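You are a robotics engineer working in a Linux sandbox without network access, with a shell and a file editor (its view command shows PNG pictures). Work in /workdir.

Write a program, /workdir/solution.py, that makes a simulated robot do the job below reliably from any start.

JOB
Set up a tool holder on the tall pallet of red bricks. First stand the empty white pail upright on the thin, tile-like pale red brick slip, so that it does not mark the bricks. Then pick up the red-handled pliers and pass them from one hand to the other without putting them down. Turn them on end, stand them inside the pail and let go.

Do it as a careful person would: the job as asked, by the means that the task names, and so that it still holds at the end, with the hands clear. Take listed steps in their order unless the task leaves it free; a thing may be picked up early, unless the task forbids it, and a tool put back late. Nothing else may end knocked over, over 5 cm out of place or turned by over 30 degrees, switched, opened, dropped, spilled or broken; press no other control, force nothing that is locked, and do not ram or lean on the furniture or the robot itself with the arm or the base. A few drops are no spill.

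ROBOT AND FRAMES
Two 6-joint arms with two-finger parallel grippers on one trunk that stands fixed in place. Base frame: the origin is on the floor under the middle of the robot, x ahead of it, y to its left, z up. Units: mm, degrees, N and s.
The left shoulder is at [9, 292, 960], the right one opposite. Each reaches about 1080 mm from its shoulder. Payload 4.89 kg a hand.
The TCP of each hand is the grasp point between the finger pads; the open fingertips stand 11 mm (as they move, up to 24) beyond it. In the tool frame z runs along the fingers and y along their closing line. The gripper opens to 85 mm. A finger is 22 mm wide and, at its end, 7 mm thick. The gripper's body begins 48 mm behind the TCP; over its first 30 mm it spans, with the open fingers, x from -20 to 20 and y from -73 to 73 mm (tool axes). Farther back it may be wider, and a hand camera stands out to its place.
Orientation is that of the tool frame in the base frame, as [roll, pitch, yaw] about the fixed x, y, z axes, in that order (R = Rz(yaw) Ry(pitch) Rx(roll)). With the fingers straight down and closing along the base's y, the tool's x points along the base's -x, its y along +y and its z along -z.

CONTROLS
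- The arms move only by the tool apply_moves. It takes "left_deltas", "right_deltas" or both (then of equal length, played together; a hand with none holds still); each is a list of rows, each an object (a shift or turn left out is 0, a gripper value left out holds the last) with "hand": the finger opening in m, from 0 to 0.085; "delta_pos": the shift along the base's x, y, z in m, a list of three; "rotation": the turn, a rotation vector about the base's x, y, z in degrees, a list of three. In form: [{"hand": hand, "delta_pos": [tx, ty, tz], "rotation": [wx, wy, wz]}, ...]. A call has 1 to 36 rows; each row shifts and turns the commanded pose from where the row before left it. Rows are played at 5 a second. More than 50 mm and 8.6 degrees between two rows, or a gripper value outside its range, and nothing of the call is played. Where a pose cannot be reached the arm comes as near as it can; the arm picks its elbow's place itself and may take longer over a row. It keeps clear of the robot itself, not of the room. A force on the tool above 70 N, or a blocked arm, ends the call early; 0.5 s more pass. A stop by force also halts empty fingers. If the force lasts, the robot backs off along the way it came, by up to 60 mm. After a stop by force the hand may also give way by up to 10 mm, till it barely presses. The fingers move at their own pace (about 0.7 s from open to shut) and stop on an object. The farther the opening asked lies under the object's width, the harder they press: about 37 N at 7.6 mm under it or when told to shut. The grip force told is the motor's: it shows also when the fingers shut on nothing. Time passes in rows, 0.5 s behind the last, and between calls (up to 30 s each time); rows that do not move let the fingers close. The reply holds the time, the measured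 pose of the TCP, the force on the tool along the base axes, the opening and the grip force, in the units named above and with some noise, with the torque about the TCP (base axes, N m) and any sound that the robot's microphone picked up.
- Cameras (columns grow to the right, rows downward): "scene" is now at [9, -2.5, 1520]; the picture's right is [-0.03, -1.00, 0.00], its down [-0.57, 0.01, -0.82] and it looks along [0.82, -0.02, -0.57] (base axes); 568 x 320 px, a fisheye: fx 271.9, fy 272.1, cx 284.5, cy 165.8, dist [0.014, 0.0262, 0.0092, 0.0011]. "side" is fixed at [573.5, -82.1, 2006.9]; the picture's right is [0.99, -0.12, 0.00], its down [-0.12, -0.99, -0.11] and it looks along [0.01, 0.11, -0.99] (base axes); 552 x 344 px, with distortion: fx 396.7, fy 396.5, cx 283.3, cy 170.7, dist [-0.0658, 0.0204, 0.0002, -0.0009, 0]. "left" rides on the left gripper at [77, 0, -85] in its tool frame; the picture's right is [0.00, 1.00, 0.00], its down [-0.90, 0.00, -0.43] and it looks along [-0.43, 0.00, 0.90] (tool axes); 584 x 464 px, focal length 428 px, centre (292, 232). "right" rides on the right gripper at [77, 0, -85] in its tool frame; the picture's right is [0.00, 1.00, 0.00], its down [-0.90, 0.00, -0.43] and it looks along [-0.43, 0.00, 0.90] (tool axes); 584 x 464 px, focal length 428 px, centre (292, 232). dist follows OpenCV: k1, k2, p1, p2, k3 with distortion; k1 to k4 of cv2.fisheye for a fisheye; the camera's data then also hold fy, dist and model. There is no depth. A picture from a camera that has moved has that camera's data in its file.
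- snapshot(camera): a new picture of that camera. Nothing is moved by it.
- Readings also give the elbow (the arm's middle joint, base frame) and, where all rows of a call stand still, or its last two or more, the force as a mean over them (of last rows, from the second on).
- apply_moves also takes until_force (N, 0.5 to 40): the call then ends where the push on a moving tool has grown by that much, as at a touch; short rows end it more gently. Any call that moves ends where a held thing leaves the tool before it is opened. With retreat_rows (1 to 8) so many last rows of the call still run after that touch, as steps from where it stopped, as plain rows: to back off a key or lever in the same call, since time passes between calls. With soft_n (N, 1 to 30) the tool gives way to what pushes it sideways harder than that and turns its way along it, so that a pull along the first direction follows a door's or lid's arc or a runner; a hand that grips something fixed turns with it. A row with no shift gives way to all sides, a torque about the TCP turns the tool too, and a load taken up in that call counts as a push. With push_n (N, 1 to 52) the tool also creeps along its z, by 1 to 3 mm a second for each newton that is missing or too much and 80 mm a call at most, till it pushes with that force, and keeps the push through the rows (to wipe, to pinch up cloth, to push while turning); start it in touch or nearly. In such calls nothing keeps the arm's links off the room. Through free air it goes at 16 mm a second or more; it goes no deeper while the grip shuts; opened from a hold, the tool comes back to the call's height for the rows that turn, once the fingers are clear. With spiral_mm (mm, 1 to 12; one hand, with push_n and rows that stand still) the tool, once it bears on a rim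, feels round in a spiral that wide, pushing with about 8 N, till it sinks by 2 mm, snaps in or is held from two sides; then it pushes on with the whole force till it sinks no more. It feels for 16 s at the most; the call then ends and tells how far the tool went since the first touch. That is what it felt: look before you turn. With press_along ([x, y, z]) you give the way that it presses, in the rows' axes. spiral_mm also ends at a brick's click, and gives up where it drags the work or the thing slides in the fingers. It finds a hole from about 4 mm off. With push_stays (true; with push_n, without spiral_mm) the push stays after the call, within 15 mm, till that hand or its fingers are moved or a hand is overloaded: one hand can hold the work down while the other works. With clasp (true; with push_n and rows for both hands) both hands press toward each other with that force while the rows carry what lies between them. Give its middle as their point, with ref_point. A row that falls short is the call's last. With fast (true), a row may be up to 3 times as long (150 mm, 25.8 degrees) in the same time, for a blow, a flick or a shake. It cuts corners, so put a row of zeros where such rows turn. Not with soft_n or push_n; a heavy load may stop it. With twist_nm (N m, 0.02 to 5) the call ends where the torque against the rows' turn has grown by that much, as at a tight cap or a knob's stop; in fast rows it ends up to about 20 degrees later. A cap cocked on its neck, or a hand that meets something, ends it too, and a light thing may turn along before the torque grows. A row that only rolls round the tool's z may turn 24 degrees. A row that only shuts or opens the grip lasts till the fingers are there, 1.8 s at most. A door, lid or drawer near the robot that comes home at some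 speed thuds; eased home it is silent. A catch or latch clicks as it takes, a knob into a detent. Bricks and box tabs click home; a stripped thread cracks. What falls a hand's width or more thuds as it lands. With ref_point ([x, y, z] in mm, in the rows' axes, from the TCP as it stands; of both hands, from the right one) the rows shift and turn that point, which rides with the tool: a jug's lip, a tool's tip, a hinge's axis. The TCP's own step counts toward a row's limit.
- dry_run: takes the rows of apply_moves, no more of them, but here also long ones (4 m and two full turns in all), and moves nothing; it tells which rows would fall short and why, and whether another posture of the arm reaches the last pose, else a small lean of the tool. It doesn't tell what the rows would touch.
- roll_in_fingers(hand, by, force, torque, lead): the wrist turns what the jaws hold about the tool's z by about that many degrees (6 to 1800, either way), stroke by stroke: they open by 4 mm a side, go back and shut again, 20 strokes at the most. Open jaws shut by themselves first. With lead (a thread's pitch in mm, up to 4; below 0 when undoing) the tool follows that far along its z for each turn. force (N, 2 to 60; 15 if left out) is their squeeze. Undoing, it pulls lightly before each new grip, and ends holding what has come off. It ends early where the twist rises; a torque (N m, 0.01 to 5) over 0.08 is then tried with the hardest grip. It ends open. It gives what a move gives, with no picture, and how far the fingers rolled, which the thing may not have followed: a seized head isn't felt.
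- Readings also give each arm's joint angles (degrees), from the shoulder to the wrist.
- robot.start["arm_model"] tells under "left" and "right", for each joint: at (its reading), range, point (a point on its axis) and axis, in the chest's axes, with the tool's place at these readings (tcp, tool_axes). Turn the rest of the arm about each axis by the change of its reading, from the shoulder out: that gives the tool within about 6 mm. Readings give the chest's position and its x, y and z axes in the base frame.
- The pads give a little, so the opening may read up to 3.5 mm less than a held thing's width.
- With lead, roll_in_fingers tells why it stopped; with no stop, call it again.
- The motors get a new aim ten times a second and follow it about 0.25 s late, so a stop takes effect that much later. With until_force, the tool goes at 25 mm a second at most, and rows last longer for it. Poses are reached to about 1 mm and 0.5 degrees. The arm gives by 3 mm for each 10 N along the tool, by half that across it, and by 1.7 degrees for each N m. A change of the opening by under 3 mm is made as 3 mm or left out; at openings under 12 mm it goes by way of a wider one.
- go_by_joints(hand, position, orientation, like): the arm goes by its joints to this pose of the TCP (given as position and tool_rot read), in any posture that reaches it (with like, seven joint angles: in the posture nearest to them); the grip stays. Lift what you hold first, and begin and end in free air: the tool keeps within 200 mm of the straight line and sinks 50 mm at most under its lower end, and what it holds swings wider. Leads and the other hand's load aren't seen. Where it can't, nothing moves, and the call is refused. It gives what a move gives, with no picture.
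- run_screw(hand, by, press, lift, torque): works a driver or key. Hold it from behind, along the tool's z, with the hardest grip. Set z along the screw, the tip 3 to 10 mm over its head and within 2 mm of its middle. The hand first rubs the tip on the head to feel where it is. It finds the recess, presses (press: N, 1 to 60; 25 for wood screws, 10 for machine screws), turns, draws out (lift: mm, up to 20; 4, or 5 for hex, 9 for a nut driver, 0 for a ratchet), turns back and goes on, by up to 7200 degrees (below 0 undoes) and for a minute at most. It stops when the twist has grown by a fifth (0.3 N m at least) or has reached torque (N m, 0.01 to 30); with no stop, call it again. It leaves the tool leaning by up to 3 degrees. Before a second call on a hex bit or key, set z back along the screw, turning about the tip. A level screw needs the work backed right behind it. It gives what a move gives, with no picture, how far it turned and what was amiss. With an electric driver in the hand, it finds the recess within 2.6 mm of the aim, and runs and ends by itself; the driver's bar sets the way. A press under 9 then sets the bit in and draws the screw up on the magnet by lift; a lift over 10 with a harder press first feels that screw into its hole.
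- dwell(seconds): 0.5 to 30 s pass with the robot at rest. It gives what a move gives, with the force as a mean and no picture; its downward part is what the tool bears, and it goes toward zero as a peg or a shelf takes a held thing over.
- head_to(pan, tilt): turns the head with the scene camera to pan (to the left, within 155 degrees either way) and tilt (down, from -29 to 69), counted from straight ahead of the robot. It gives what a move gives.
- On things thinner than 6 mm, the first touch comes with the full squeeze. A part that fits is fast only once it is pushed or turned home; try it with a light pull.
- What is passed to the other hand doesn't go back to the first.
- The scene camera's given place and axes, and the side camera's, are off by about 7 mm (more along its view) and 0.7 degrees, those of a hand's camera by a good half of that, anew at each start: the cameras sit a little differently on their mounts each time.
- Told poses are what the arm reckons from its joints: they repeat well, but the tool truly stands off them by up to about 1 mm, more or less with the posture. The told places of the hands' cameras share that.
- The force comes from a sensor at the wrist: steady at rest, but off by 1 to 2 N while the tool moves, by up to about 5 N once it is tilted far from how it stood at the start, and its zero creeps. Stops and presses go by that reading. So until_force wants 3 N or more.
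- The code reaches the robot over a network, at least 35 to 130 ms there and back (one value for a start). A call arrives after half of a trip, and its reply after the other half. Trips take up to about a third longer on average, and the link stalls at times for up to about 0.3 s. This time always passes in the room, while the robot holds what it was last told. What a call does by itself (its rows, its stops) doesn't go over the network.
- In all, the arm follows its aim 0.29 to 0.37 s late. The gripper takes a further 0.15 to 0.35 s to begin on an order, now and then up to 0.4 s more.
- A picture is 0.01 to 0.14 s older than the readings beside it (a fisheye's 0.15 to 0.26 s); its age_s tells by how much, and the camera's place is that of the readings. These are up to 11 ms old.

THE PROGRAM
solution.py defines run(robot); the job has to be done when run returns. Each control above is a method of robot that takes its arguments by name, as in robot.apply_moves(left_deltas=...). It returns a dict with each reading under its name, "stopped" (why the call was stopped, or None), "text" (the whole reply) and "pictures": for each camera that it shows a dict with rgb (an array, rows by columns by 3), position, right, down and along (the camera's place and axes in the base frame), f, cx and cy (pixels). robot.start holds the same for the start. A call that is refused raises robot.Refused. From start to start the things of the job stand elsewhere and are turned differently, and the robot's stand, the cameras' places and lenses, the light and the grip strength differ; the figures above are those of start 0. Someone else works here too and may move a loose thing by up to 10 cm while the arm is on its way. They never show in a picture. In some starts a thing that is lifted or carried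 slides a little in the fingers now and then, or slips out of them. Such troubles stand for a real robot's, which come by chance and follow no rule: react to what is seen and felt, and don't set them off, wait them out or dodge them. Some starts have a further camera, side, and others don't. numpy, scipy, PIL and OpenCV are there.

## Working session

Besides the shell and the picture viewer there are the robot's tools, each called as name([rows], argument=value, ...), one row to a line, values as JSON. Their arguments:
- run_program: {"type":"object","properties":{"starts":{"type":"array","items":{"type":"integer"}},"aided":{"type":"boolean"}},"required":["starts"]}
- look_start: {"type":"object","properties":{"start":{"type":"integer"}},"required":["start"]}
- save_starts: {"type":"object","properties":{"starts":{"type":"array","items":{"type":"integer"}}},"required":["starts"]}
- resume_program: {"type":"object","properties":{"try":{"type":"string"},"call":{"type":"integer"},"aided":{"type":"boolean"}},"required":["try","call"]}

Start 0 reads:
time: 0.0
left_position: [354.1, 158.2, 1303.3]
left_tool_rot: [180.0, 0.0, -180.0]
left_ft_force: [0.0, 0.0, 0.0]
left_moment: [0.0, 0.0, 0.0]
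left_grip_width: 85.1
left_grasp_force: 0.1
left_joint angles: [21.8, -11.3, 0.0, 75.8, 64.5, 90.0, 21.7]
left_elbow: [-20.1, 444.0, 1377.1]
right_position: [351.8, -164.0, 1322.1]
right_tool_rot: [179.9, 0.1, -180.0]
right_ft_force: [0.0, 0.0, 0.0]
right_moment: [0.0, 0.0, 0.0]
right_grip_width: 85.1
right_grasp_force: 0.0
right_joint angles: [21.0, -11.0, 0.0, 72.5, 61.6, 89.9, 21.0]
right_elbow: [-18.0, -443.0, 1377.0]
chest position: [0.1, -0.1, 960.1]
chest axes: [[1.0, 0.0, 0.0], [0.0, 1.0, 0.0], [0.0, 0.0, 1.0]]
head pan, tilt: [-1.5, 34.5]
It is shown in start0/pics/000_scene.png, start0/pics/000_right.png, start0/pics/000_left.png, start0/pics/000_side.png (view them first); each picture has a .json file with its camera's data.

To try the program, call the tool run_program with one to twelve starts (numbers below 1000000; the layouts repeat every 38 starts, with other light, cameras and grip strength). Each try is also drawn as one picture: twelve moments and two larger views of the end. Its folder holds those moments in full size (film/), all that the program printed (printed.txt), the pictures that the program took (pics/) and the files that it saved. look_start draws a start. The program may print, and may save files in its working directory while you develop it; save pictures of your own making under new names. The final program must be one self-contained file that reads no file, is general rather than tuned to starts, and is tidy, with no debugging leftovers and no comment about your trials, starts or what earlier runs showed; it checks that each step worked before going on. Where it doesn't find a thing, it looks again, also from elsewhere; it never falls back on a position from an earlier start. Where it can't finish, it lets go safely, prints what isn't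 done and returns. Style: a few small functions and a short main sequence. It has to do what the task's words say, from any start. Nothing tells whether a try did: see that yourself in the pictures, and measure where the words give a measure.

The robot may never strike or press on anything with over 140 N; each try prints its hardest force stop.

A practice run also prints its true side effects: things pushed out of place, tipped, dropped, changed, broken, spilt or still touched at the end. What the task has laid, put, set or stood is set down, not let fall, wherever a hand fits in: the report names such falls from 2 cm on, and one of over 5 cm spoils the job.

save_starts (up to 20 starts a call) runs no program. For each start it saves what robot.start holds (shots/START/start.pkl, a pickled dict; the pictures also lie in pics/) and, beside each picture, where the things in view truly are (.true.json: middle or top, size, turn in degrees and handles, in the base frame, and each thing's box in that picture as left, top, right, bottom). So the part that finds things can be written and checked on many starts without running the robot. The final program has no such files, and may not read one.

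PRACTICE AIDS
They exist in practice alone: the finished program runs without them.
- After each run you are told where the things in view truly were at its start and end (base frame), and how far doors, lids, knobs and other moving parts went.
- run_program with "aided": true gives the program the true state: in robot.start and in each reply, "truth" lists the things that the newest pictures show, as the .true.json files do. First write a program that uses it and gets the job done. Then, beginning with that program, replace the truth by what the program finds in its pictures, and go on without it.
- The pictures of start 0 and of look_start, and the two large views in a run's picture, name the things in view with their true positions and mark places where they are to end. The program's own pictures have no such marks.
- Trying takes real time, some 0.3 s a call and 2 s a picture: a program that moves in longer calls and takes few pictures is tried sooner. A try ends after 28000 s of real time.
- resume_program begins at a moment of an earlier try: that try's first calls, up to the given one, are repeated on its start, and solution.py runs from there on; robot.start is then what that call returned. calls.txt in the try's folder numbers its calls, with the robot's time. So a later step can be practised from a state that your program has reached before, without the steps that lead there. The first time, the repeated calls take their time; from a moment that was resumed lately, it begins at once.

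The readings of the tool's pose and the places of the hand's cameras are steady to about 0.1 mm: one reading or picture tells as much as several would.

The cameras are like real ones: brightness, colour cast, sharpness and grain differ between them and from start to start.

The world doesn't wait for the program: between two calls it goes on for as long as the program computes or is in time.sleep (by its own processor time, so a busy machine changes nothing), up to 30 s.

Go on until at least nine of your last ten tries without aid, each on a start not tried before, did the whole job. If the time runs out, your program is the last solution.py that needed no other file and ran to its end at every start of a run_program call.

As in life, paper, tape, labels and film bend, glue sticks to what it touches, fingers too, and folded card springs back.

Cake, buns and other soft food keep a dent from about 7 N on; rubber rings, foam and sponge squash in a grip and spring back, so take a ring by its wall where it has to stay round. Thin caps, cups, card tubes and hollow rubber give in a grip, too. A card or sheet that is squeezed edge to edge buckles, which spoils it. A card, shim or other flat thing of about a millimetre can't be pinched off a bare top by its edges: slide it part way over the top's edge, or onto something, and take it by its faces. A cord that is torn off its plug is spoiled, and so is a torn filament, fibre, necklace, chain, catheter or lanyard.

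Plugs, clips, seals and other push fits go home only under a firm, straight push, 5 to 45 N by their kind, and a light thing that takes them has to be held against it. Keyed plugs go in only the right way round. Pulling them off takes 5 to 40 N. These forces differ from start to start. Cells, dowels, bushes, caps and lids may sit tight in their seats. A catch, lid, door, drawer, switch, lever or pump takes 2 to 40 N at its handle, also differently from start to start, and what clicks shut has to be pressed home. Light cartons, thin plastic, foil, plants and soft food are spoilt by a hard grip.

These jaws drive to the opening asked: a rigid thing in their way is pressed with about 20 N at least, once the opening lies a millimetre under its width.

```bash
cd /workdir; ls -laR . | head -50; cat start0/pics/*.json; nproc; free -g; python3 -c "import sys, cv2, numpy, scipy; print(sys.version, cv2.__version__, numpy.__version__, scipy.__version__)"; pip list 2>/dev/null
```

```text
.:
total 16
drwxr-xr-x  4 agent agent 4096 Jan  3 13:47 .
drwxr-xr-x 22 root  root  4096 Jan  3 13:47 ..
drwxr-xr-x  2 agent agent 4096 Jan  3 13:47 pics
drwxr-xr-x  3 agent agent 4096 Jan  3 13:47 start0

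./pics:
total 8
drwxr-xr-x 2 agent agent 4096 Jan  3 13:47 .
drwxr-xr-x 4 agent agent 4096 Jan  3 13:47 ..

./start0:
total 12
drwxr-xr-x 3 agent agent 4096 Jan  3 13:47 .
drwxr-xr-x 4 agent agent 4096 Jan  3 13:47 ..
drwxr-xr-x 2 agent agent 4096 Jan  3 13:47 pics

./start0/pics:
total 1252
drwxr-xr-x 2 agent agent   4096 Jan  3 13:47 .
drwxr-xr-x 3 agent agent   4096 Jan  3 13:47 ..
-rw-r--r-- 1 agent agent    191 Jan  1  1970 000_left.json
-rw-r--r-- 1 agent agent 372164 Jan  1  1970 000_left.png
-rw-r--r-- 1 agent agent    194 Jan  1  1970 000_right.json
-rw-r--r-- 1 agent agent 330226 Jan  1  1970 000_right.png
-rw-r--r-- 1 agent agent    268 Jan  1  1970 000_scene.json
-rw-r--r-- 1 agent agent 277628 Jan  1  1970 000_scene.png
-rw-r--r-- 1 agent agent    275 Jan  1  1970 000_side.json
-rw-r--r-- 1 agent agent 270943 Jan  1  1970 000_side.png
{"position": [277.8, 157.0, 1388.0], "right": [-0.0019, 1.0, 0.0014], "down": [0.903, 0.0012, 0.4296], "along": [0.4296, 0.0021, -0.903], "f": 427.8, "cx": 292.0, "cy": 232.0, "age_s": 0.033}{"position": [273.5, -163.6, 1406.1], "right": [-0.0025, 1.0, 0.0026], "down": [0.9023, 0.0012, 0.4312], "along": [0.4312, 0.0035, -0.9023], "f": 427.8, "cx": 292.0, "cy": 232.0, "age_s": 0.039}{"position": [9.0, -2.5, 1520.0], "right": [-0.0262, -0.9997, 0.0], "down": [-0.5663, 0.0148, -0.8241], "along": [0.8238, -0.0216, -0.5665], "f": 271.9, "cx": 284.5, "cy": 165.8, "fy": 272.1, "dist": [0.014, 0.0262, 0.0092, 0.0011], "model": "fisheye", "age_s": 0.212}{"position": [573.5, -82.1, 2006.9], "right": [0.9927, -0.1207, 0.0], "down": [-0.1199, -0.9863, -0.1132], "along": [0.0137, 0.1124, -0.9936], "f": 396.7, "cx": 283.3, "cy": 170.7, "fy": 396.5, "dist": [-0.0658, 0.0204, 0.0002, -0.0009, 0], "model": "radial", "age_s": 0.051}2
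               total        used        free      shared  buff/cache   available
Mem:               3           0           3           0           0           3
Swap:              0           0           0
3.13.15 (main, Aug  5 2026, 12:25:43) [GCC 15.3.0] 4.12.0 2.3.5 1.16.1
```

View /workdir/start0/pics/000_scene.png

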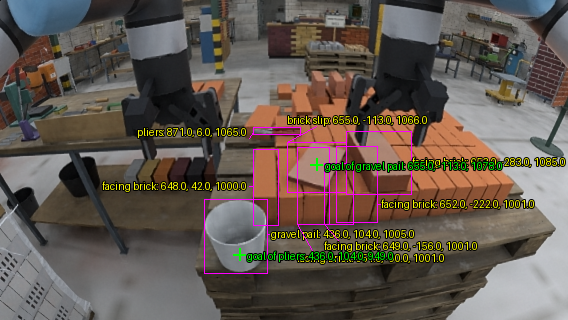

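View /workdir/start0/pics/000_right.png

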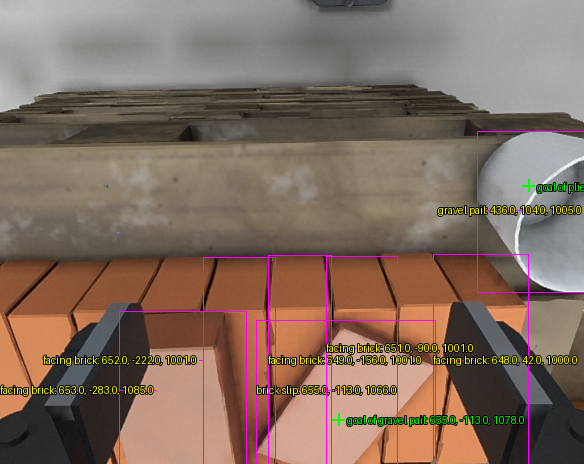

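View /workdir/start0/pics/000_left.png

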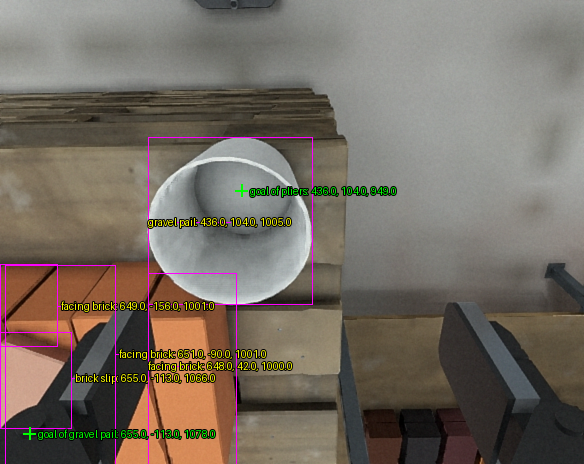

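View /workdir/start0/pics/000_side.png

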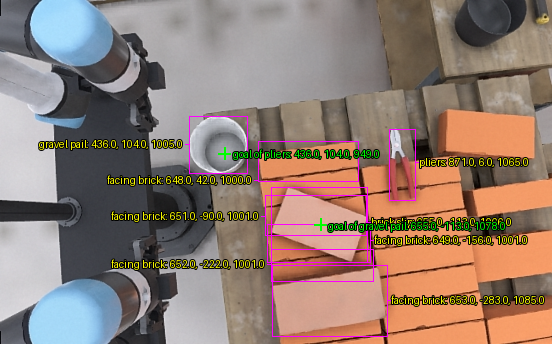

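save_starts(starts=[0,1,2,3,4,5,6,7,8,9,10,11,12,13,14,15,16,17,18,19])

```text
shots/0: start.pkl, pics/000_scene.true.json, pics/000_right.true.json, pics/000_left.true.json, pics/000_side.true.json
shots/1: start.pkl, pics/000_scene.true.json, pics/000_right.true.json, pics/000_left.true.json, pics/000_side.true.json
shots/2: start.pkl, pics/000_scene.true.json, pics/000_right.true.json, pics/000_left.true.json, pics/000_side.true.json
shots/3: start.pkl, pics/000_scene.true.json, pics/000_right.true.json, pics/000_left.true.json, pics/000_side.true.json
shots/4: start.pkl, pics/000_scene.true.json, pics/000_right.true.json, pics/000_left.true.json, pics/000_side.true.json
shots/5: start.pkl, pics/000_scene.true.json, pics/000_right.true.json, pics/000_left.true.json, pics/000_side.true.json
shots/6: start.pkl, pics/000_scene.true.json, pics/000_right.true.json, pics/000_left.true.json, pics/000_side.true.json
shots/7: start.pkl, pics/000_scene.true.json, pics/000_right.true.json, pics/000_left.true.json, pics/000_side.true.json
shots/8: start.pkl, pics/000_scene.true.json, pics/000_right.true.json, pics/000_left.true.json, pics/000_side.true.json
shots/9: start.pkl, pics/000_scene.true.json, pics/000_right.true.json, pics/000_left.true.json, pics/000_side.true.json
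shots/10: start.pkl, pics/000_scene.true.json, pics/000_right.true.json, pics/000_left.true.json, pics/000_side.true.json
shots/11: start.pkl, pics/000_scene.true.json, pics/000_right.true.json, pics/000_left.true.json, pics/000_side.true.json
shots/12: start.pkl, pics/000_scene.true.json, pics/000_right.true.json, pics/000_left.true.json, pics/000_side.true.json
shots/13: start.pkl, pics/000_scene.true.json, pics/000_right.true.json, pics/000_left.true.json, pics/000_side.true.json
shots/14: start.pkl, pics/000_scene.true.json, pics/000_right.true.json, pics/000_left.true.json, pics/000_side.true.json
shots/15: start.pkl, pics/000_scene.true.json, pics/000_right.true.json, pics/000_left.true.json, pics/000_side.true.json
shots/16: start.pkl, pics/000_scene.true.json, pics/000_right.true.json, pics/000_left.true.json, pics/000_side.true.json
shots/17: start.pkl, pics/000_scene.true.json, pics/000_right.true.json, pics/000_left.true.json, pics/000_side.true.json
shots/18: start.pkl, pics/000_scene.true.json, pics/000_right.true.json, pics/000_left.true.json, pics/000_side.true.json
shots/19: start.pkl, pics/000_scene.true.json, pics/000_right.true.json, pics/000_left.true.json, pics/000_side.true.json
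```

```bash
cd /workdir; ls shots/0 shots/0/pics; cat shots/0/pics/000_side.true.json; echo; python3 -c "
import pickle
s=pickle.load(open('shots/0/start.pkl','rb'))
for k,v in s.items():
    if k=='pictures':
        for c,p in v.items(): print(c,{a:(b if a!='rgb' else b.shape) for a,b in p.items()})
    else: print(k,':',v)
"
```

```text
shots/0:
pics
start.pkl

shots/0/pics:
000_left.json
000_left.png
000_left.true.json
000_right.json
000_right.png
000_right.true.json
000_scene.json
000_scene.png
000_scene.true.json
000_side.json
000_side.png
000_side.true.json
{"time_s": 0.0, "things": [{"name": "gravel pail", "centre": [436.0, 104.0, 1005.0], "size": [140.0, 136.0, 120.0], "yaw": 176.0, "tilt": 0, "foot_top_z": [945.0, 1065.0], "box": [189, 116, 247, 173]}, {"name": "brick slip", "centre": [655.0, -113.0, 1066.0], "size": [200.0, 112.0, 18.0], "yaw": 153.0, "tilt": 0, "foot_top_z": [1057.0, 1075.0], "box": [271, 187, 367, 262]}, {"name": "pliers", "centre": [871.0, 6.0, 1065.0], "size": [173.0, 40.0, 16.0], "yaw": 91.0, "tilt": 1, "foot_top_z": [1055.0, 1074.0], "handles": [[864.0, -34.0, 1064.0]], "box": [389, 129, 415, 200]}, {"name": "gravel pail", "top": [436.0, 104.0, 949.0], "size": [83.0, 83.0], "yaw": 176.0}, {"name": "facing brick", "centre": [653.0, -283.0, 1085.0], "size": [240.0, 112.0, 56.0], "yaw": -177.0, "tilt": 0, "foot_top_z": [1057.0, 1113.0], "box": [272, 265, 387, 336]}, {"name": "facing brick", "centre": [649.0, -156.0, 1001.0], "size": [238.0, 111.0, 64.0], "yaw": -179.0, "tilt": 90, "foot_top_z": [945.0, 1056.0], "box": [267, 224, 370, 262]}, {"name": "facing brick", "centre": [648.0, 42.0, 1000.0], "size": [238.0, 111.0, 64.0], "yaw": -179.0, "tilt": 90, "foot_top_z": [945.0, 1056.0], "box": [258, 141, 358, 181]}, {"name": "facing brick",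 "centre": [652.0, -222.0, 1001.0], "size": [238.0, 112.0, 64.0], "yaw": -179.0, "tilt": 90, "foot_top_z": [945.0, 1057.0], "box": [271, 249, 373, 281]}, {"name": "facing brick", "centre": [651.0, -90.0, 1001.0], "size": [238.0, 112.0, 64.0], "yaw": -179.0, "tilt": 90, "foot_top_z": [945.0, 1057.0], "box": [265, 195, 366, 235]}]}
stopped : None
text : time: 0.0
left_position: [354.1, 158.2, 1303.3]
left_tool_rot: [180.0, 0.0, -180.0]
left_ft_force: [0.0, 0.0, 0.0]
left_moment: [0.0, 0.0, 0.0]
left_grip_width: 85.1
left_grasp_force: 0.1
left_joint angles: [21.8, -11.3, 0.0, 75.8, 64.5, 90.0, 21.7]
left_elbow: [-20.1, 444.0, 1377.1]
right_position: [351.8, -164.0, 1322.1]
right_tool_rot: [179.9, 0.1, -180.0]
right_ft_force: [0.0, 0.0, 0.0]
right_moment: [0.0, 0.0, 0.0]
right_grip_width: 85.1
right_grasp_force: 0.0
right_joint angles: [21.0, -11.0, 0.0, 72.5, 61.6, 89.9, 21.0]
right_elbow: [-18.0, -443.0, 1377.0]
chest position: [0.1, -0.1, 960.1]
chest axes: [[1.0, 0.0, 0.0], [0.0, 1.0, 0.0], [0.0, 0.0, 1.0]]
head pan, tilt: [-1.5, 34.5]
time : 0.0
left_position : [354.1, 158.2, 1303.3]
left_tool_rot : [180.0, 0.0, -180.0]
left_ft_force : [0.0, 0.0, 0.0]
left_moment : [0.0, 0.0, 0.0]
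left_grip_width : 85.1
left_grasp_force : 0.1
left_joint angles : [21.8, -11.3, 0.0, 75.8, 64.5, 90.0, 21.7]
left_elbow : [-20.1, 444.0, 1377.1]
right_position : [351.8, -164.0, 1322.1]
right_tool_rot : [179.9, 0.1, -180.0]
right_ft_force : [0.0, 0.0, 0.0]
right_moment : [0.0, 0.0, 0.0]
right_grip_width : 85.1
right_grasp_force : 0.0
right_joint angles : [21.0, -11.0, 0.0, 72.5, 61.6, 89.9, 21.0]
right_elbow : [-18.0, -443.0, 1377.0]
chest position : [0.1, -0.1, 960.1]
chest axes : [[1.0, 0.0, 0.0], [0.0, 1.0, 0.0], [0.0, 0.0, 1.0]]
head pan, tilt : [-1.5, 34.5]
scene {'position': array([   9. ,   -2.5, 1520. ]), 'right': array([-0.0262, -0.9997,  0.    ]), 'down': array([-0.5663,  0.0148, -0.8241]), 'along': array([ 0.8238, -0.0216, -0.5665]), 'f': 271.9, 'cx': 284.5, 'cy': 165.8, 'fy': 272.1, 'dist': array([0.014 , 0.0262, 0.0092, 0.0011]), 'model': 'fisheye', 'age_s': 0.212, 'rgb': (320, 568, 3)}
right {'position': array([ 273.5, -163.6, 1406.1]), 'right': array([-0.0025,  1.    ,  0.0026]), 'down': array([0.9023, 0.0012, 0.4312]), 'along': array([ 0.4312,  0.0035, -0.9023]), 'f': 427.8, 'cx': 292.0, 'cy': 232.0, 'age_s': 0.039, 'rgb': (464, 584, 3)}
left {'position': array([ 277.8,  157. , 1388. ]), 'right': array([-0.0019,  1.    ,  0.0014]), 'down': array([0.903 , 0.0012, 0.4296]), 'along': array([ 0.4296,  0.0021, -0.903 ]), 'f': 427.8, 'cx': 292.0, 'cy': 232.0, 'age_s': 0.033, 'rgb': (464, 584, 3)}
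side {'position': array([ 573.5,  -82.1, 2006.9]), 'right': array([ 0.9927, -0.1207,  0.    ]), 'down': array([-0.1199, -0.9863, -0.1132]), 'along': array([ 0.0137,  0.1124, -0.9936]), 'f': 396.7, 'cx': 283.3, 'cy': 170.7, 'fy': 396.5, 'dist': array([-0.0658,  0.0204,  0.0002, -0.0009,  0.    ]), 'model': 'radial', 'age_s': 0.051, 'rgb': (344, 552, 3)}
arm_model : {'left': {'at': [21.78, -11.33, 0.0, 75.84, 64.46, 90.0, 21.75], 'range': [[-170.0, 170.0], [-95.0, 112.0], [0.0, 0.0], [2.0, 164.0], [-66.0, 273.0], [-170.0, 170.0], [-175.0, 175.0]], 'point': [[60.0, 420.0, 0.0], [8.8, 291.9, 0.0], [8.8, 291.9, 0.0], [-20.1, 444.5, 416.7], [308.4, 313.2, 585.5], [261.3, 195.2, 585.5], [354.1, 158.2, 485.4]], 'axis': [[0.0, 0.0, -1.0], [0.3711, 0.9286, 0.0], [0.0, 0.0, 0.0], [0.3711, 0.9286, 0.0], [-0.3711, -0.9286, 0.0], [0.9286, -0.3711, -0.0008], [0.0007, -0.0004, 1.0]], 'slides': [False, False, False, False, False, False, False], 'tcp': [354.0, 158.2, 343.3], 'tool_axes': [[-1.0, 0.0006, 0.0007], [0.0006, 1.0, 0.0004], [-0.0007, 0.0004, -1.0]]}, 'right': {'at': [21.04, -10.98, 0.0, 72.53, 61.64, 89.94, 21.04], 'range': [[-170.0, 170.0], [-95.0, 112.0], [0.0, 0.0], [2.0, 164.0], [-66.0, 273.0], [-170.0, 170.0], [-175.0, 175.0]], 'point': [[60.0, -420.0, 0.0], [10.5, -291.2, 0.0], [10.5, -291.2, 0.0], [-18.1, -442.5, 417.2], [303.6, -318.8, 604.0], [258.0, -200.3, 604.0], [351.4, -164.2, 504.2]], 'axis': [[0.0, 0.0, 1.0], [-0.359, 0.9334, 0.0], [0.0, 0.0, 0.0], [-0.359, 0.9334, 0.0], [0.359, -0.9334, 0.0], [-0.9334, -0.359, -0.0017], [0.0012, 0.0016, -1.0]], 'slides': [False, False, False, False, False, False, False], 'tcp': [351.6, -164.0, 362.1], 'tool_axes': [[-1.0, 0.0001, -0.0012], [0.0001, 1.0, 0.0016], [0.0012, 0.0016, -1.0]]}}
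```

```bash
cd /workdir; python3 -c "
import pickle,json,glob
for i in range(20):
    s=pickle.load(open(f'shots/{i}/start.pkl','rb'))
    seen={}
    for f in glob.glob(f'shots/{i}/pics/*.true.json'):
        for t in json.load(open(f))['things']:
            if 'centre' in t: seen[(t['name'],tuple(t['centre']))]=t
    print(i,list(s['pictures']),s['left_position'],s['right_position'],s['head pan, tilt'],s['chest position'])
    for k,t in sorted(seen.items()):
        if t['name']=='facing brick' and t['tilt']==90: continue
        print('    ',t['name'],t['centre'],t['size'],t['yaw'],t['tilt'],t['foot_top_z'],t.get('handles',''))
"
python3 -c "
from PIL import Image
import os
for cam,(w,h) in dict(scene=(568,320),side=(552,344)).items():
  for part in range(2):
    im=Image.new('RGB',(w*3,h*4))
    for j,i in enumerate(range(part*10,part*10+10)):
        p=f'shots/{i}/pics/000_{cam}.png'
        if os.path.exists(p): im.paste(Image.open(p),((j%3)*w,(j//3)*h))
    im.save(f'/tmp/{cam}{part}.png')
"
```

```text
0 ['scene', 'right', 'left', 'side'] [354.1, 158.2, 1303.3] [351.8, -164.0, 1322.1] [-1.5, 34.5] [0.1, -0.1, 960.1]
     brick slip [655.0, -113.0, 1066.0] [200.0, 112.0, 18.0] 153.0 0 [1057.0, 1075.0] 
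     facing brick [653.0, -283.0, 1085.0] [240.0, 112.0, 56.0] -177.0 0 [1057.0, 1113.0] 
     gravel pail [436.0, 104.0, 1005.0] [140.0, 136.0, 120.0] 176.0 0 [945.0, 1065.0] 
     pliers [871.0, 6.0, 1065.0] [173.0, 40.0, 16.0] 91.0 1 [1055.0, 1074.0] [[864.0, -34.0, 1064.0]]
1 ['scene', 'right', 'left', 'side'] [339.6, 188.3, 1330.8] [357.6, -150.7, 1275.3] [-8.2, 48.8] [0.0, -0.1, 959.9]
     brick slip [635.0, -117.0, 1066.0] [200.0, 112.0, 18.0] 155.0 0 [1057.0, 1075.0] 
     facing brick [639.0, -287.0, 1085.0] [240.0, 112.0, 56.0] -175.0 0 [1057.0, 1113.0] 
     gravel pail [634.0, 154.0, 1005.0] [140.0, 136.0, 120.0] 4.0 0 [945.0, 1065.0] 
     pliers [846.0, 11.0, 1065.0] [173.0, 40.0, 16.0] 93.0 1 [1055.0, 1074.0] [[841.0, -30.0, 1064.0]]
2 ['scene', 'right', 'left', 'side'] [366.8, 126.4, 1302.8] [324.1, -213.4, 1318.9] [-8.7, 27.2] [-0.1, -0.1, 960.0]
     brick slip [638.0, -227.0, 1066.0] [200.0, 112.0, 18.0] 147.0 0 [1057.0, 1075.0] 
     facing brick [618.0, -396.0, 1085.0] [240.0, 112.0, 56.0] 177.0 0 [1057.0, 1113.0] 
     gravel pail [664.0, 68.0, 1005.0] [140.0, 136.0, 120.0] 110.0 0 [945.0, 1065.0] 
     pliers [866.0, -131.0, 1065.0] [173.0, 40.0, 16.0] 85.0 1 [1055.0, 1074.0] [[854.0, -171.0, 1064.0]]
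3 ['scene', 'right', 'left', 'side'] [364.1, 135.1, 1317.7] [369.9, -117.8, 1274.8] [14.4, 27.6] [-0.1, -0.0, 960.1]
     brick slip [693.0, -131.0, 1066.0] [200.0, 112.0, 18.0] 157.0 0 [1057.0, 1075.0] 
     facing brick [704.0, -301.0, 1085.0] [240.0, 112.0, 56.0] -173.0 0 [1057.0, 1113.0] 
     gravel pail [465.0, 74.0, 1005.0] [140.0, 136.0, 120.0] 157.0 0 [945.0, 1065.0] 
     pliers [898.0, 5.0, 1065.0] [173.0, 40.0, 16.0] 95.0 1 [1055.0, 1074.0] [[895.0, -36.0, 1064.0]]
4 ['scene', 'right', 'left', 'side'] [352.1, 163.3, 1302.6] [341.3, -185.3, 1350.6] [12.3, 42.7] [-0.2, -0.0, 960.0]
     brick slip [625.0, -181.0, 1066.0] [200.0, 112.0, 18.0] 150.0 0 [1057.0, 1075.0] 
     facing brick [614.0, -351.0, 1085.0] [240.0, 112.0, 56.0] 180.0 0 [1057.0, 1113.0] 
     gravel pail [421.0, 116.0, 1005.0] [140.0, 136.0, 120.0] 174.0 0 [945.0, 1065.0] 
     pliers [847.0, -73.0, 1065.0] [173.0, 40.0, 16.0] 88.0 1 [1055.0, 1074.0] [[838.0, -113.0, 1064.0]]
5 ['scene', 'right', 'left', 'side'] [342.7, 181.9, 1298.3] [349.5, -168.6, 1325.9] [-9.4, 32.4] [-0.1, 0.0, 960.1]
     brick slip [664.0, -160.0, 1066.0] [200.0, 112.0, 18.0] 146.0 0 [1057.0, 1075.0] 
     facing brick [641.0, -329.0, 1085.0] [240.0, 112.0, 56.0] 176.0 0 [1057.0, 1113.0] 
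     gravel pail [519.0, 141.0, 1005.0] [140.0, 136.0, 120.0] -91.0 0 [945.0, 1065.0] 
     pliers [892.0, -68.0, 1065.0] [173.0, 40.0, 16.0] 84.0 1 [1055.0, 1074.0] [[880.0, -107.0, 1064.0]]
6 ['scene', 'right', 'left', 'side'] [366.9, 125.6, 1275.7] [361.4, -140.9, 1274.9] [-6.8, 37.5] [-0.1, -0.2, 960.0]
     brick slip [638.0, -151.0, 1066.0] [200.0, 112.0, 18.0] 152.0 0 [1057.0, 1075.0] 
     facing brick [633.0, -321.0, 1085.0] [240.0, 112.0, 56.0] -178.0 0 [1057.0, 1113.0] 
     gravel pail [436.0, 121.0, 1005.0] [140.0, 136.0, 120.0] 165.0 0 [945.0, 1065.0] 
     pliers [856.0, -36.0, 1065.0] [173.0, 40.0, 16.0] 90.0 1 [1055.0, 1074.0] [[848.0, -76.0, 1064.0]]
7 ['scene', 'right', 'left', 'side'] [339.8, 187.7, 1327.4] [359.4, -146.3, 1274.8] [17.3, 58.0] [0.0, 0.0, 960.0]
     brick slip [678.0, -111.0, 1066.0] [200.0, 112.0, 18.0] 150.0 0 [1057.0, 1075.0] 
     facing brick [669.0, -280.0, 1085.0] [240.0, 112.0, 56.0] -180.0 0 [1057.0, 1113.0] 
     gravel pail [476.0, 182.0, 1005.0] [140.0, 136.0, 120.0] -86.0 0 [945.0, 1065.0] 
     pliers [899.0, 0.0, 1065.0] [173.0, 40.0, 16.0] 89.0 1 [1055.0, 1074.0] [[890.0, -40.0, 1064.0]]
8 ['scene', 'right', 'left', 'side'] [371.7, 111.3, 1275.1] [348.4, -170.5, 1346.3] [-22.7, 24.2] [0.2, 0.1, 960.2]
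     brick slip [671.0, -201.0, 1066.0] [200.0, 112.0, 18.0] 148.0 0 [1057.0, 1075.0] 
     facing brick [654.0, -371.0, 1085.0] [240.0, 112.0, 56.0] 178.0 0 [1057.0, 1113.0] 
     gravel pail [660.0, 105.0, 1005.0] [140.0, 136.0, 120.0] 158.0 0 [945.0, 1065.0] 
     pliers [895.0, -100.0, 1065.0] [173.0, 40.0, 16.0] 86.0 1 [1055.0, 1074.0] [[885.0, -140.0, 1064.0]]
9 ['scene', 'right', 'left', 'side'] [350.2, 167.0, 1332.8] [355.8, -154.2, 1275.1] [21.3, 36.3] [-0.0, -0.1, 959.8]
     brick slip [651.0, -161.0, 1066.0] [200.0, 112.0, 18.0] 148.0 0 [1057.0, 1075.0] 
     facing brick [635.0, -330.0, 1085.0] [240.0, 112.0, 56.0] 178.0 0 [1057.0, 1113.0] 
     gravel pail [461.0, 129.0, 1005.0] [140.0, 136.0, 120.0] -80.0 0 [945.0, 1065.0] 
     pliers [876.0, -60.0, 1065.0] [173.0, 40.0, 16.0] 86.0 1 [1055.0, 1074.0] [[866.0, -100.0, 1064.0]]
10 ['scene', 'right', 'left', 'side'] [348.3, 170.2, 1347.4] [366.9, -125.9, 1274.9] [-18.2, 37.5] [0.1, 0.0, 960.0]
     brick slip [838.0, -182.0, 1066.0] [200.0, 112.0, 18.0] -166.0 0 [1057.0, 1075.0] 
     gravel pail [610.0, 27.0, 1005.0] [140.0, 136.0, 120.0] 63.0 0 [945.0, 1065.0] 
     pliers [923.0, 49.0, 1065.0] [173.0, 40.0, 16.0] 132.0 1 [1055.0, 1074.0] [[945.0, 14.0, 1064.0]]
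11 ['scene', 'right', 'left', 'side'] [344.2, 179.1, 1311.3] [363.0, -136.0, 1274.5] [-18.4, 49.3] [0.1, 0.1, 960.0]
     brick slip [677.0, -138.0, 1066.0] [200.0, 112.0, 18.0] 153.0 0 [1057.0, 1075.0] 
     facing brick [675.0, -308.0, 1085.0] [240.0, 112.0, 56.0] -177.0 0 [1057.0, 1113.0] 
     gravel pail [493.0, 131.0, 1005.0] [140.0, 136.0, 120.0] 37.0 0 [945.0, 1065.0] 
     pliers [892.0, -18.0, 1065.0] [173.0, 40.0, 16.0] 91.0 1 [1055.0, 1074.0] [[885.0, -59.0, 1064.0]]
12 ['scene', 'right', 'left', 'side'] [428.8, 203.5, 1274.9] [363.6, -136.4, 1311.5] [0.4, 53.1] [0.1, 0.0, 960.0]
     brick slip [650.0, -112.0, 1066.0] [200.0, 112.0, 18.0] 151.0 0 [1057.0, 1075.0] 
     facing brick [642.0, -282.0, 1085.0] [240.0, 112.0, 56.0] -179.0 0 [1057.0, 1113.0] 
     gravel pail [433.0, 124.0, 1005.0] [140.0, 136.0, 120.0] -91.0 0 [945.0, 1065.0] 
     pliers [869.0, 1.0, 1065.0] [173.0, 40.0, 16.0] 89.0 1 [1055.0, 1074.0] [[861.0, -40.0, 1064.0]]
13 ['scene', 'right', 'left', 'side'] [430.8, 198.9, 1274.6] [353.3, -160.3, 1274.5] [-14.1, 45.5] [0.1, 0.0, 959.9]
     brick slip [670.0, -153.0, 1066.0] [200.0, 112.0, 18.0] 146.0 0 [1057.0, 1075.0] 
     facing brick [647.0, -322.0, 1085.0] [240.0, 112.0, 56.0] 176.0 0 [1057.0, 1113.0] 
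     gravel pail [532.0, 154.0, 1005.0] [140.0, 136.0, 120.0] -4.0 0 [945.0, 1065.0] 
     pliers [898.0, -61.0, 1065.0] [173.0, 40.0, 16.0] 84.0 1 [1055.0, 1074.0] [[887.0, -100.0, 1064.0]]
14 ['scene', 'right', 'left', 'side'] [414.6, 230.7, 1275.1] [381.1, -72.4, 1275.5] [24.0, 15.8] [0.0, -0.1, 959.9]
     brick slip [680.0, -50.0, 1066.0] [200.0, 112.0, 18.0] 155.0 0 [1057.0, 1075.0] 
     facing brick [686.0, -220.0, 1085.0] [240.0, 112.0, 56.0] -175.0 0 [1057.0, 1113.0] 
     gravel pail [673.0, 240.0, 1005.0] [140.0, 136.0, 120.0] 2.0 0 [945.0, 1065.0] 
     pliers [890.0, 80.0, 1065.0] [173.0, 40.0, 16.0] 94.0 1 [1055.0, 1074.0] [[885.0, 39.0, 1064.0]]
15 ['scene', 'right', 'left', 'side'] [330.9, 201.9, 1331.2] [370.2, -115.9, 1295.4] [-14.0, 54.8] [-0.1, -0.1, 960.0]
     brick slip [674.0, -80.0, 1066.0] [200.0, 112.0, 18.0] 157.0 0 [1057.0, 1075.0] 
     facing brick [684.0, -249.0, 1085.0] [240.0, 112.0, 56.0] -173.0 0 [1057.0, 1113.0] 
     gravel pail [440.0, 118.0, 1005.0] [140.0, 136.0, 120.0] 89.0 0 [945.0, 1065.0] 
     pliers [880.0, 55.0, 1065.0] [173.0, 40.0, 16.0] 95.0 1 [1055.0, 1074.0] [[876.0, 14.0, 1064.0]]
16 ['scene', 'right', 'left', 'side'] [348.1, 170.7, 1296.2] [360.5, -144.3, 1274.2] [-17.2, 49.4] [-0.1, -0.1, 960.0]
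     brick slip [659.0, -100.0, 1066.0] [200.0, 112.0, 18.0] 151.0 0 [1057.0, 1075.0] 
     facing brick [652.0, -270.0, 1085.0] [240.0, 112.0, 56.0] -179.0 0 [1057.0, 1113.0] 
     gravel pail [490.0, 181.0, 1005.0] [140.0, 136.0, 120.0] -104.0 0 [945.0, 1065.0] 
     pliers [877.0, 14.0, 1065.0] [173.0, 40.0, 16.0] 90.0 1 [1055.0, 1074.0] [[869.0, -26.0, 1064.0]]
17 ['scene', 'right', 'left', 'side'] [404.0, 249.0, 1295.4] [354.1, -158.4, 1309.9] [3.1, 40.0] [-0.0, -0.1, 960.1]
     brick slip [623.0, -130.0, 1066.0] [200.0, 112.0, 18.0] 156.0 0 [1057.0, 1075.0] 
     facing brick [630.0, -300.0, 1085.0] [240.0, 112.0, 56.0] -174.0 0 [1057.0, 1113.0] 
     gravel pail [609.0, 147.0, 1005.0] [140.0, 136.0, 120.0] -70.0 0 [945.0, 1065.0] 
     pliers [832.0, 1.0, 1065.0] [173.0, 40.0, 16.0] 94.0 1 [1055.0, 1074.0] [[827.0, -40.0, 1064.0]]
18 ['scene', 'right', 'left', 'side'] [416.6, 226.2, 1275.0] [423.0, -215.2, 1274.3] [-14.2, 44.5] [-0.2, 0.0, 960.0]
     brick slip [639.0, -150.0, 1066.0] [200.0, 112.0, 18.0] 148.0 0 [1057.0, 1075.0] 
     facing brick [623.0, -319.0, 1085.0] [240.0, 112.0, 56.0] 178.0 0 [1057.0, 1113.0] 
     gravel pail [447.0, 128.0, 1005.0] [140.0, 136.0, 120.0] -116.0 0 [945.0, 1065.0] 
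     pliers [864.0, -48.0, 1065.0] [173.0, 40.0, 16.0] 86.0 1 [1055.0, 1074.0] [[853.0, -88.0, 1064.0]]
19 ['scene', 'right', 'left', 'side'] [367.7, 123.7, 1274.7] [335.1, -195.3, 1342.8] [17.1, 38.9] [-0.1, 0.0, 959.9]
     brick slip [676.0, -150.0, 1066.0] [200.0, 112.0, 18.0] 147.0 0 [1057.0, 1075.0] 
     facing brick [658.0, -319.0, 1085.0] [240.0, 112.0, 56.0] 177.0 0 [1057.0, 1113.0] 
     gravel pail [475.0, 44.0, 1005.0] [140.0, 136.0, 120.0] 83.0 0 [945.0, 1065.0] 
     pliers [902.0, -52.0, 1065.0] [173.0, 40.0, 16.0] 85.0 1 [1055.0, 1074.0] [[891.0, -91.0, 1064.0]]
```

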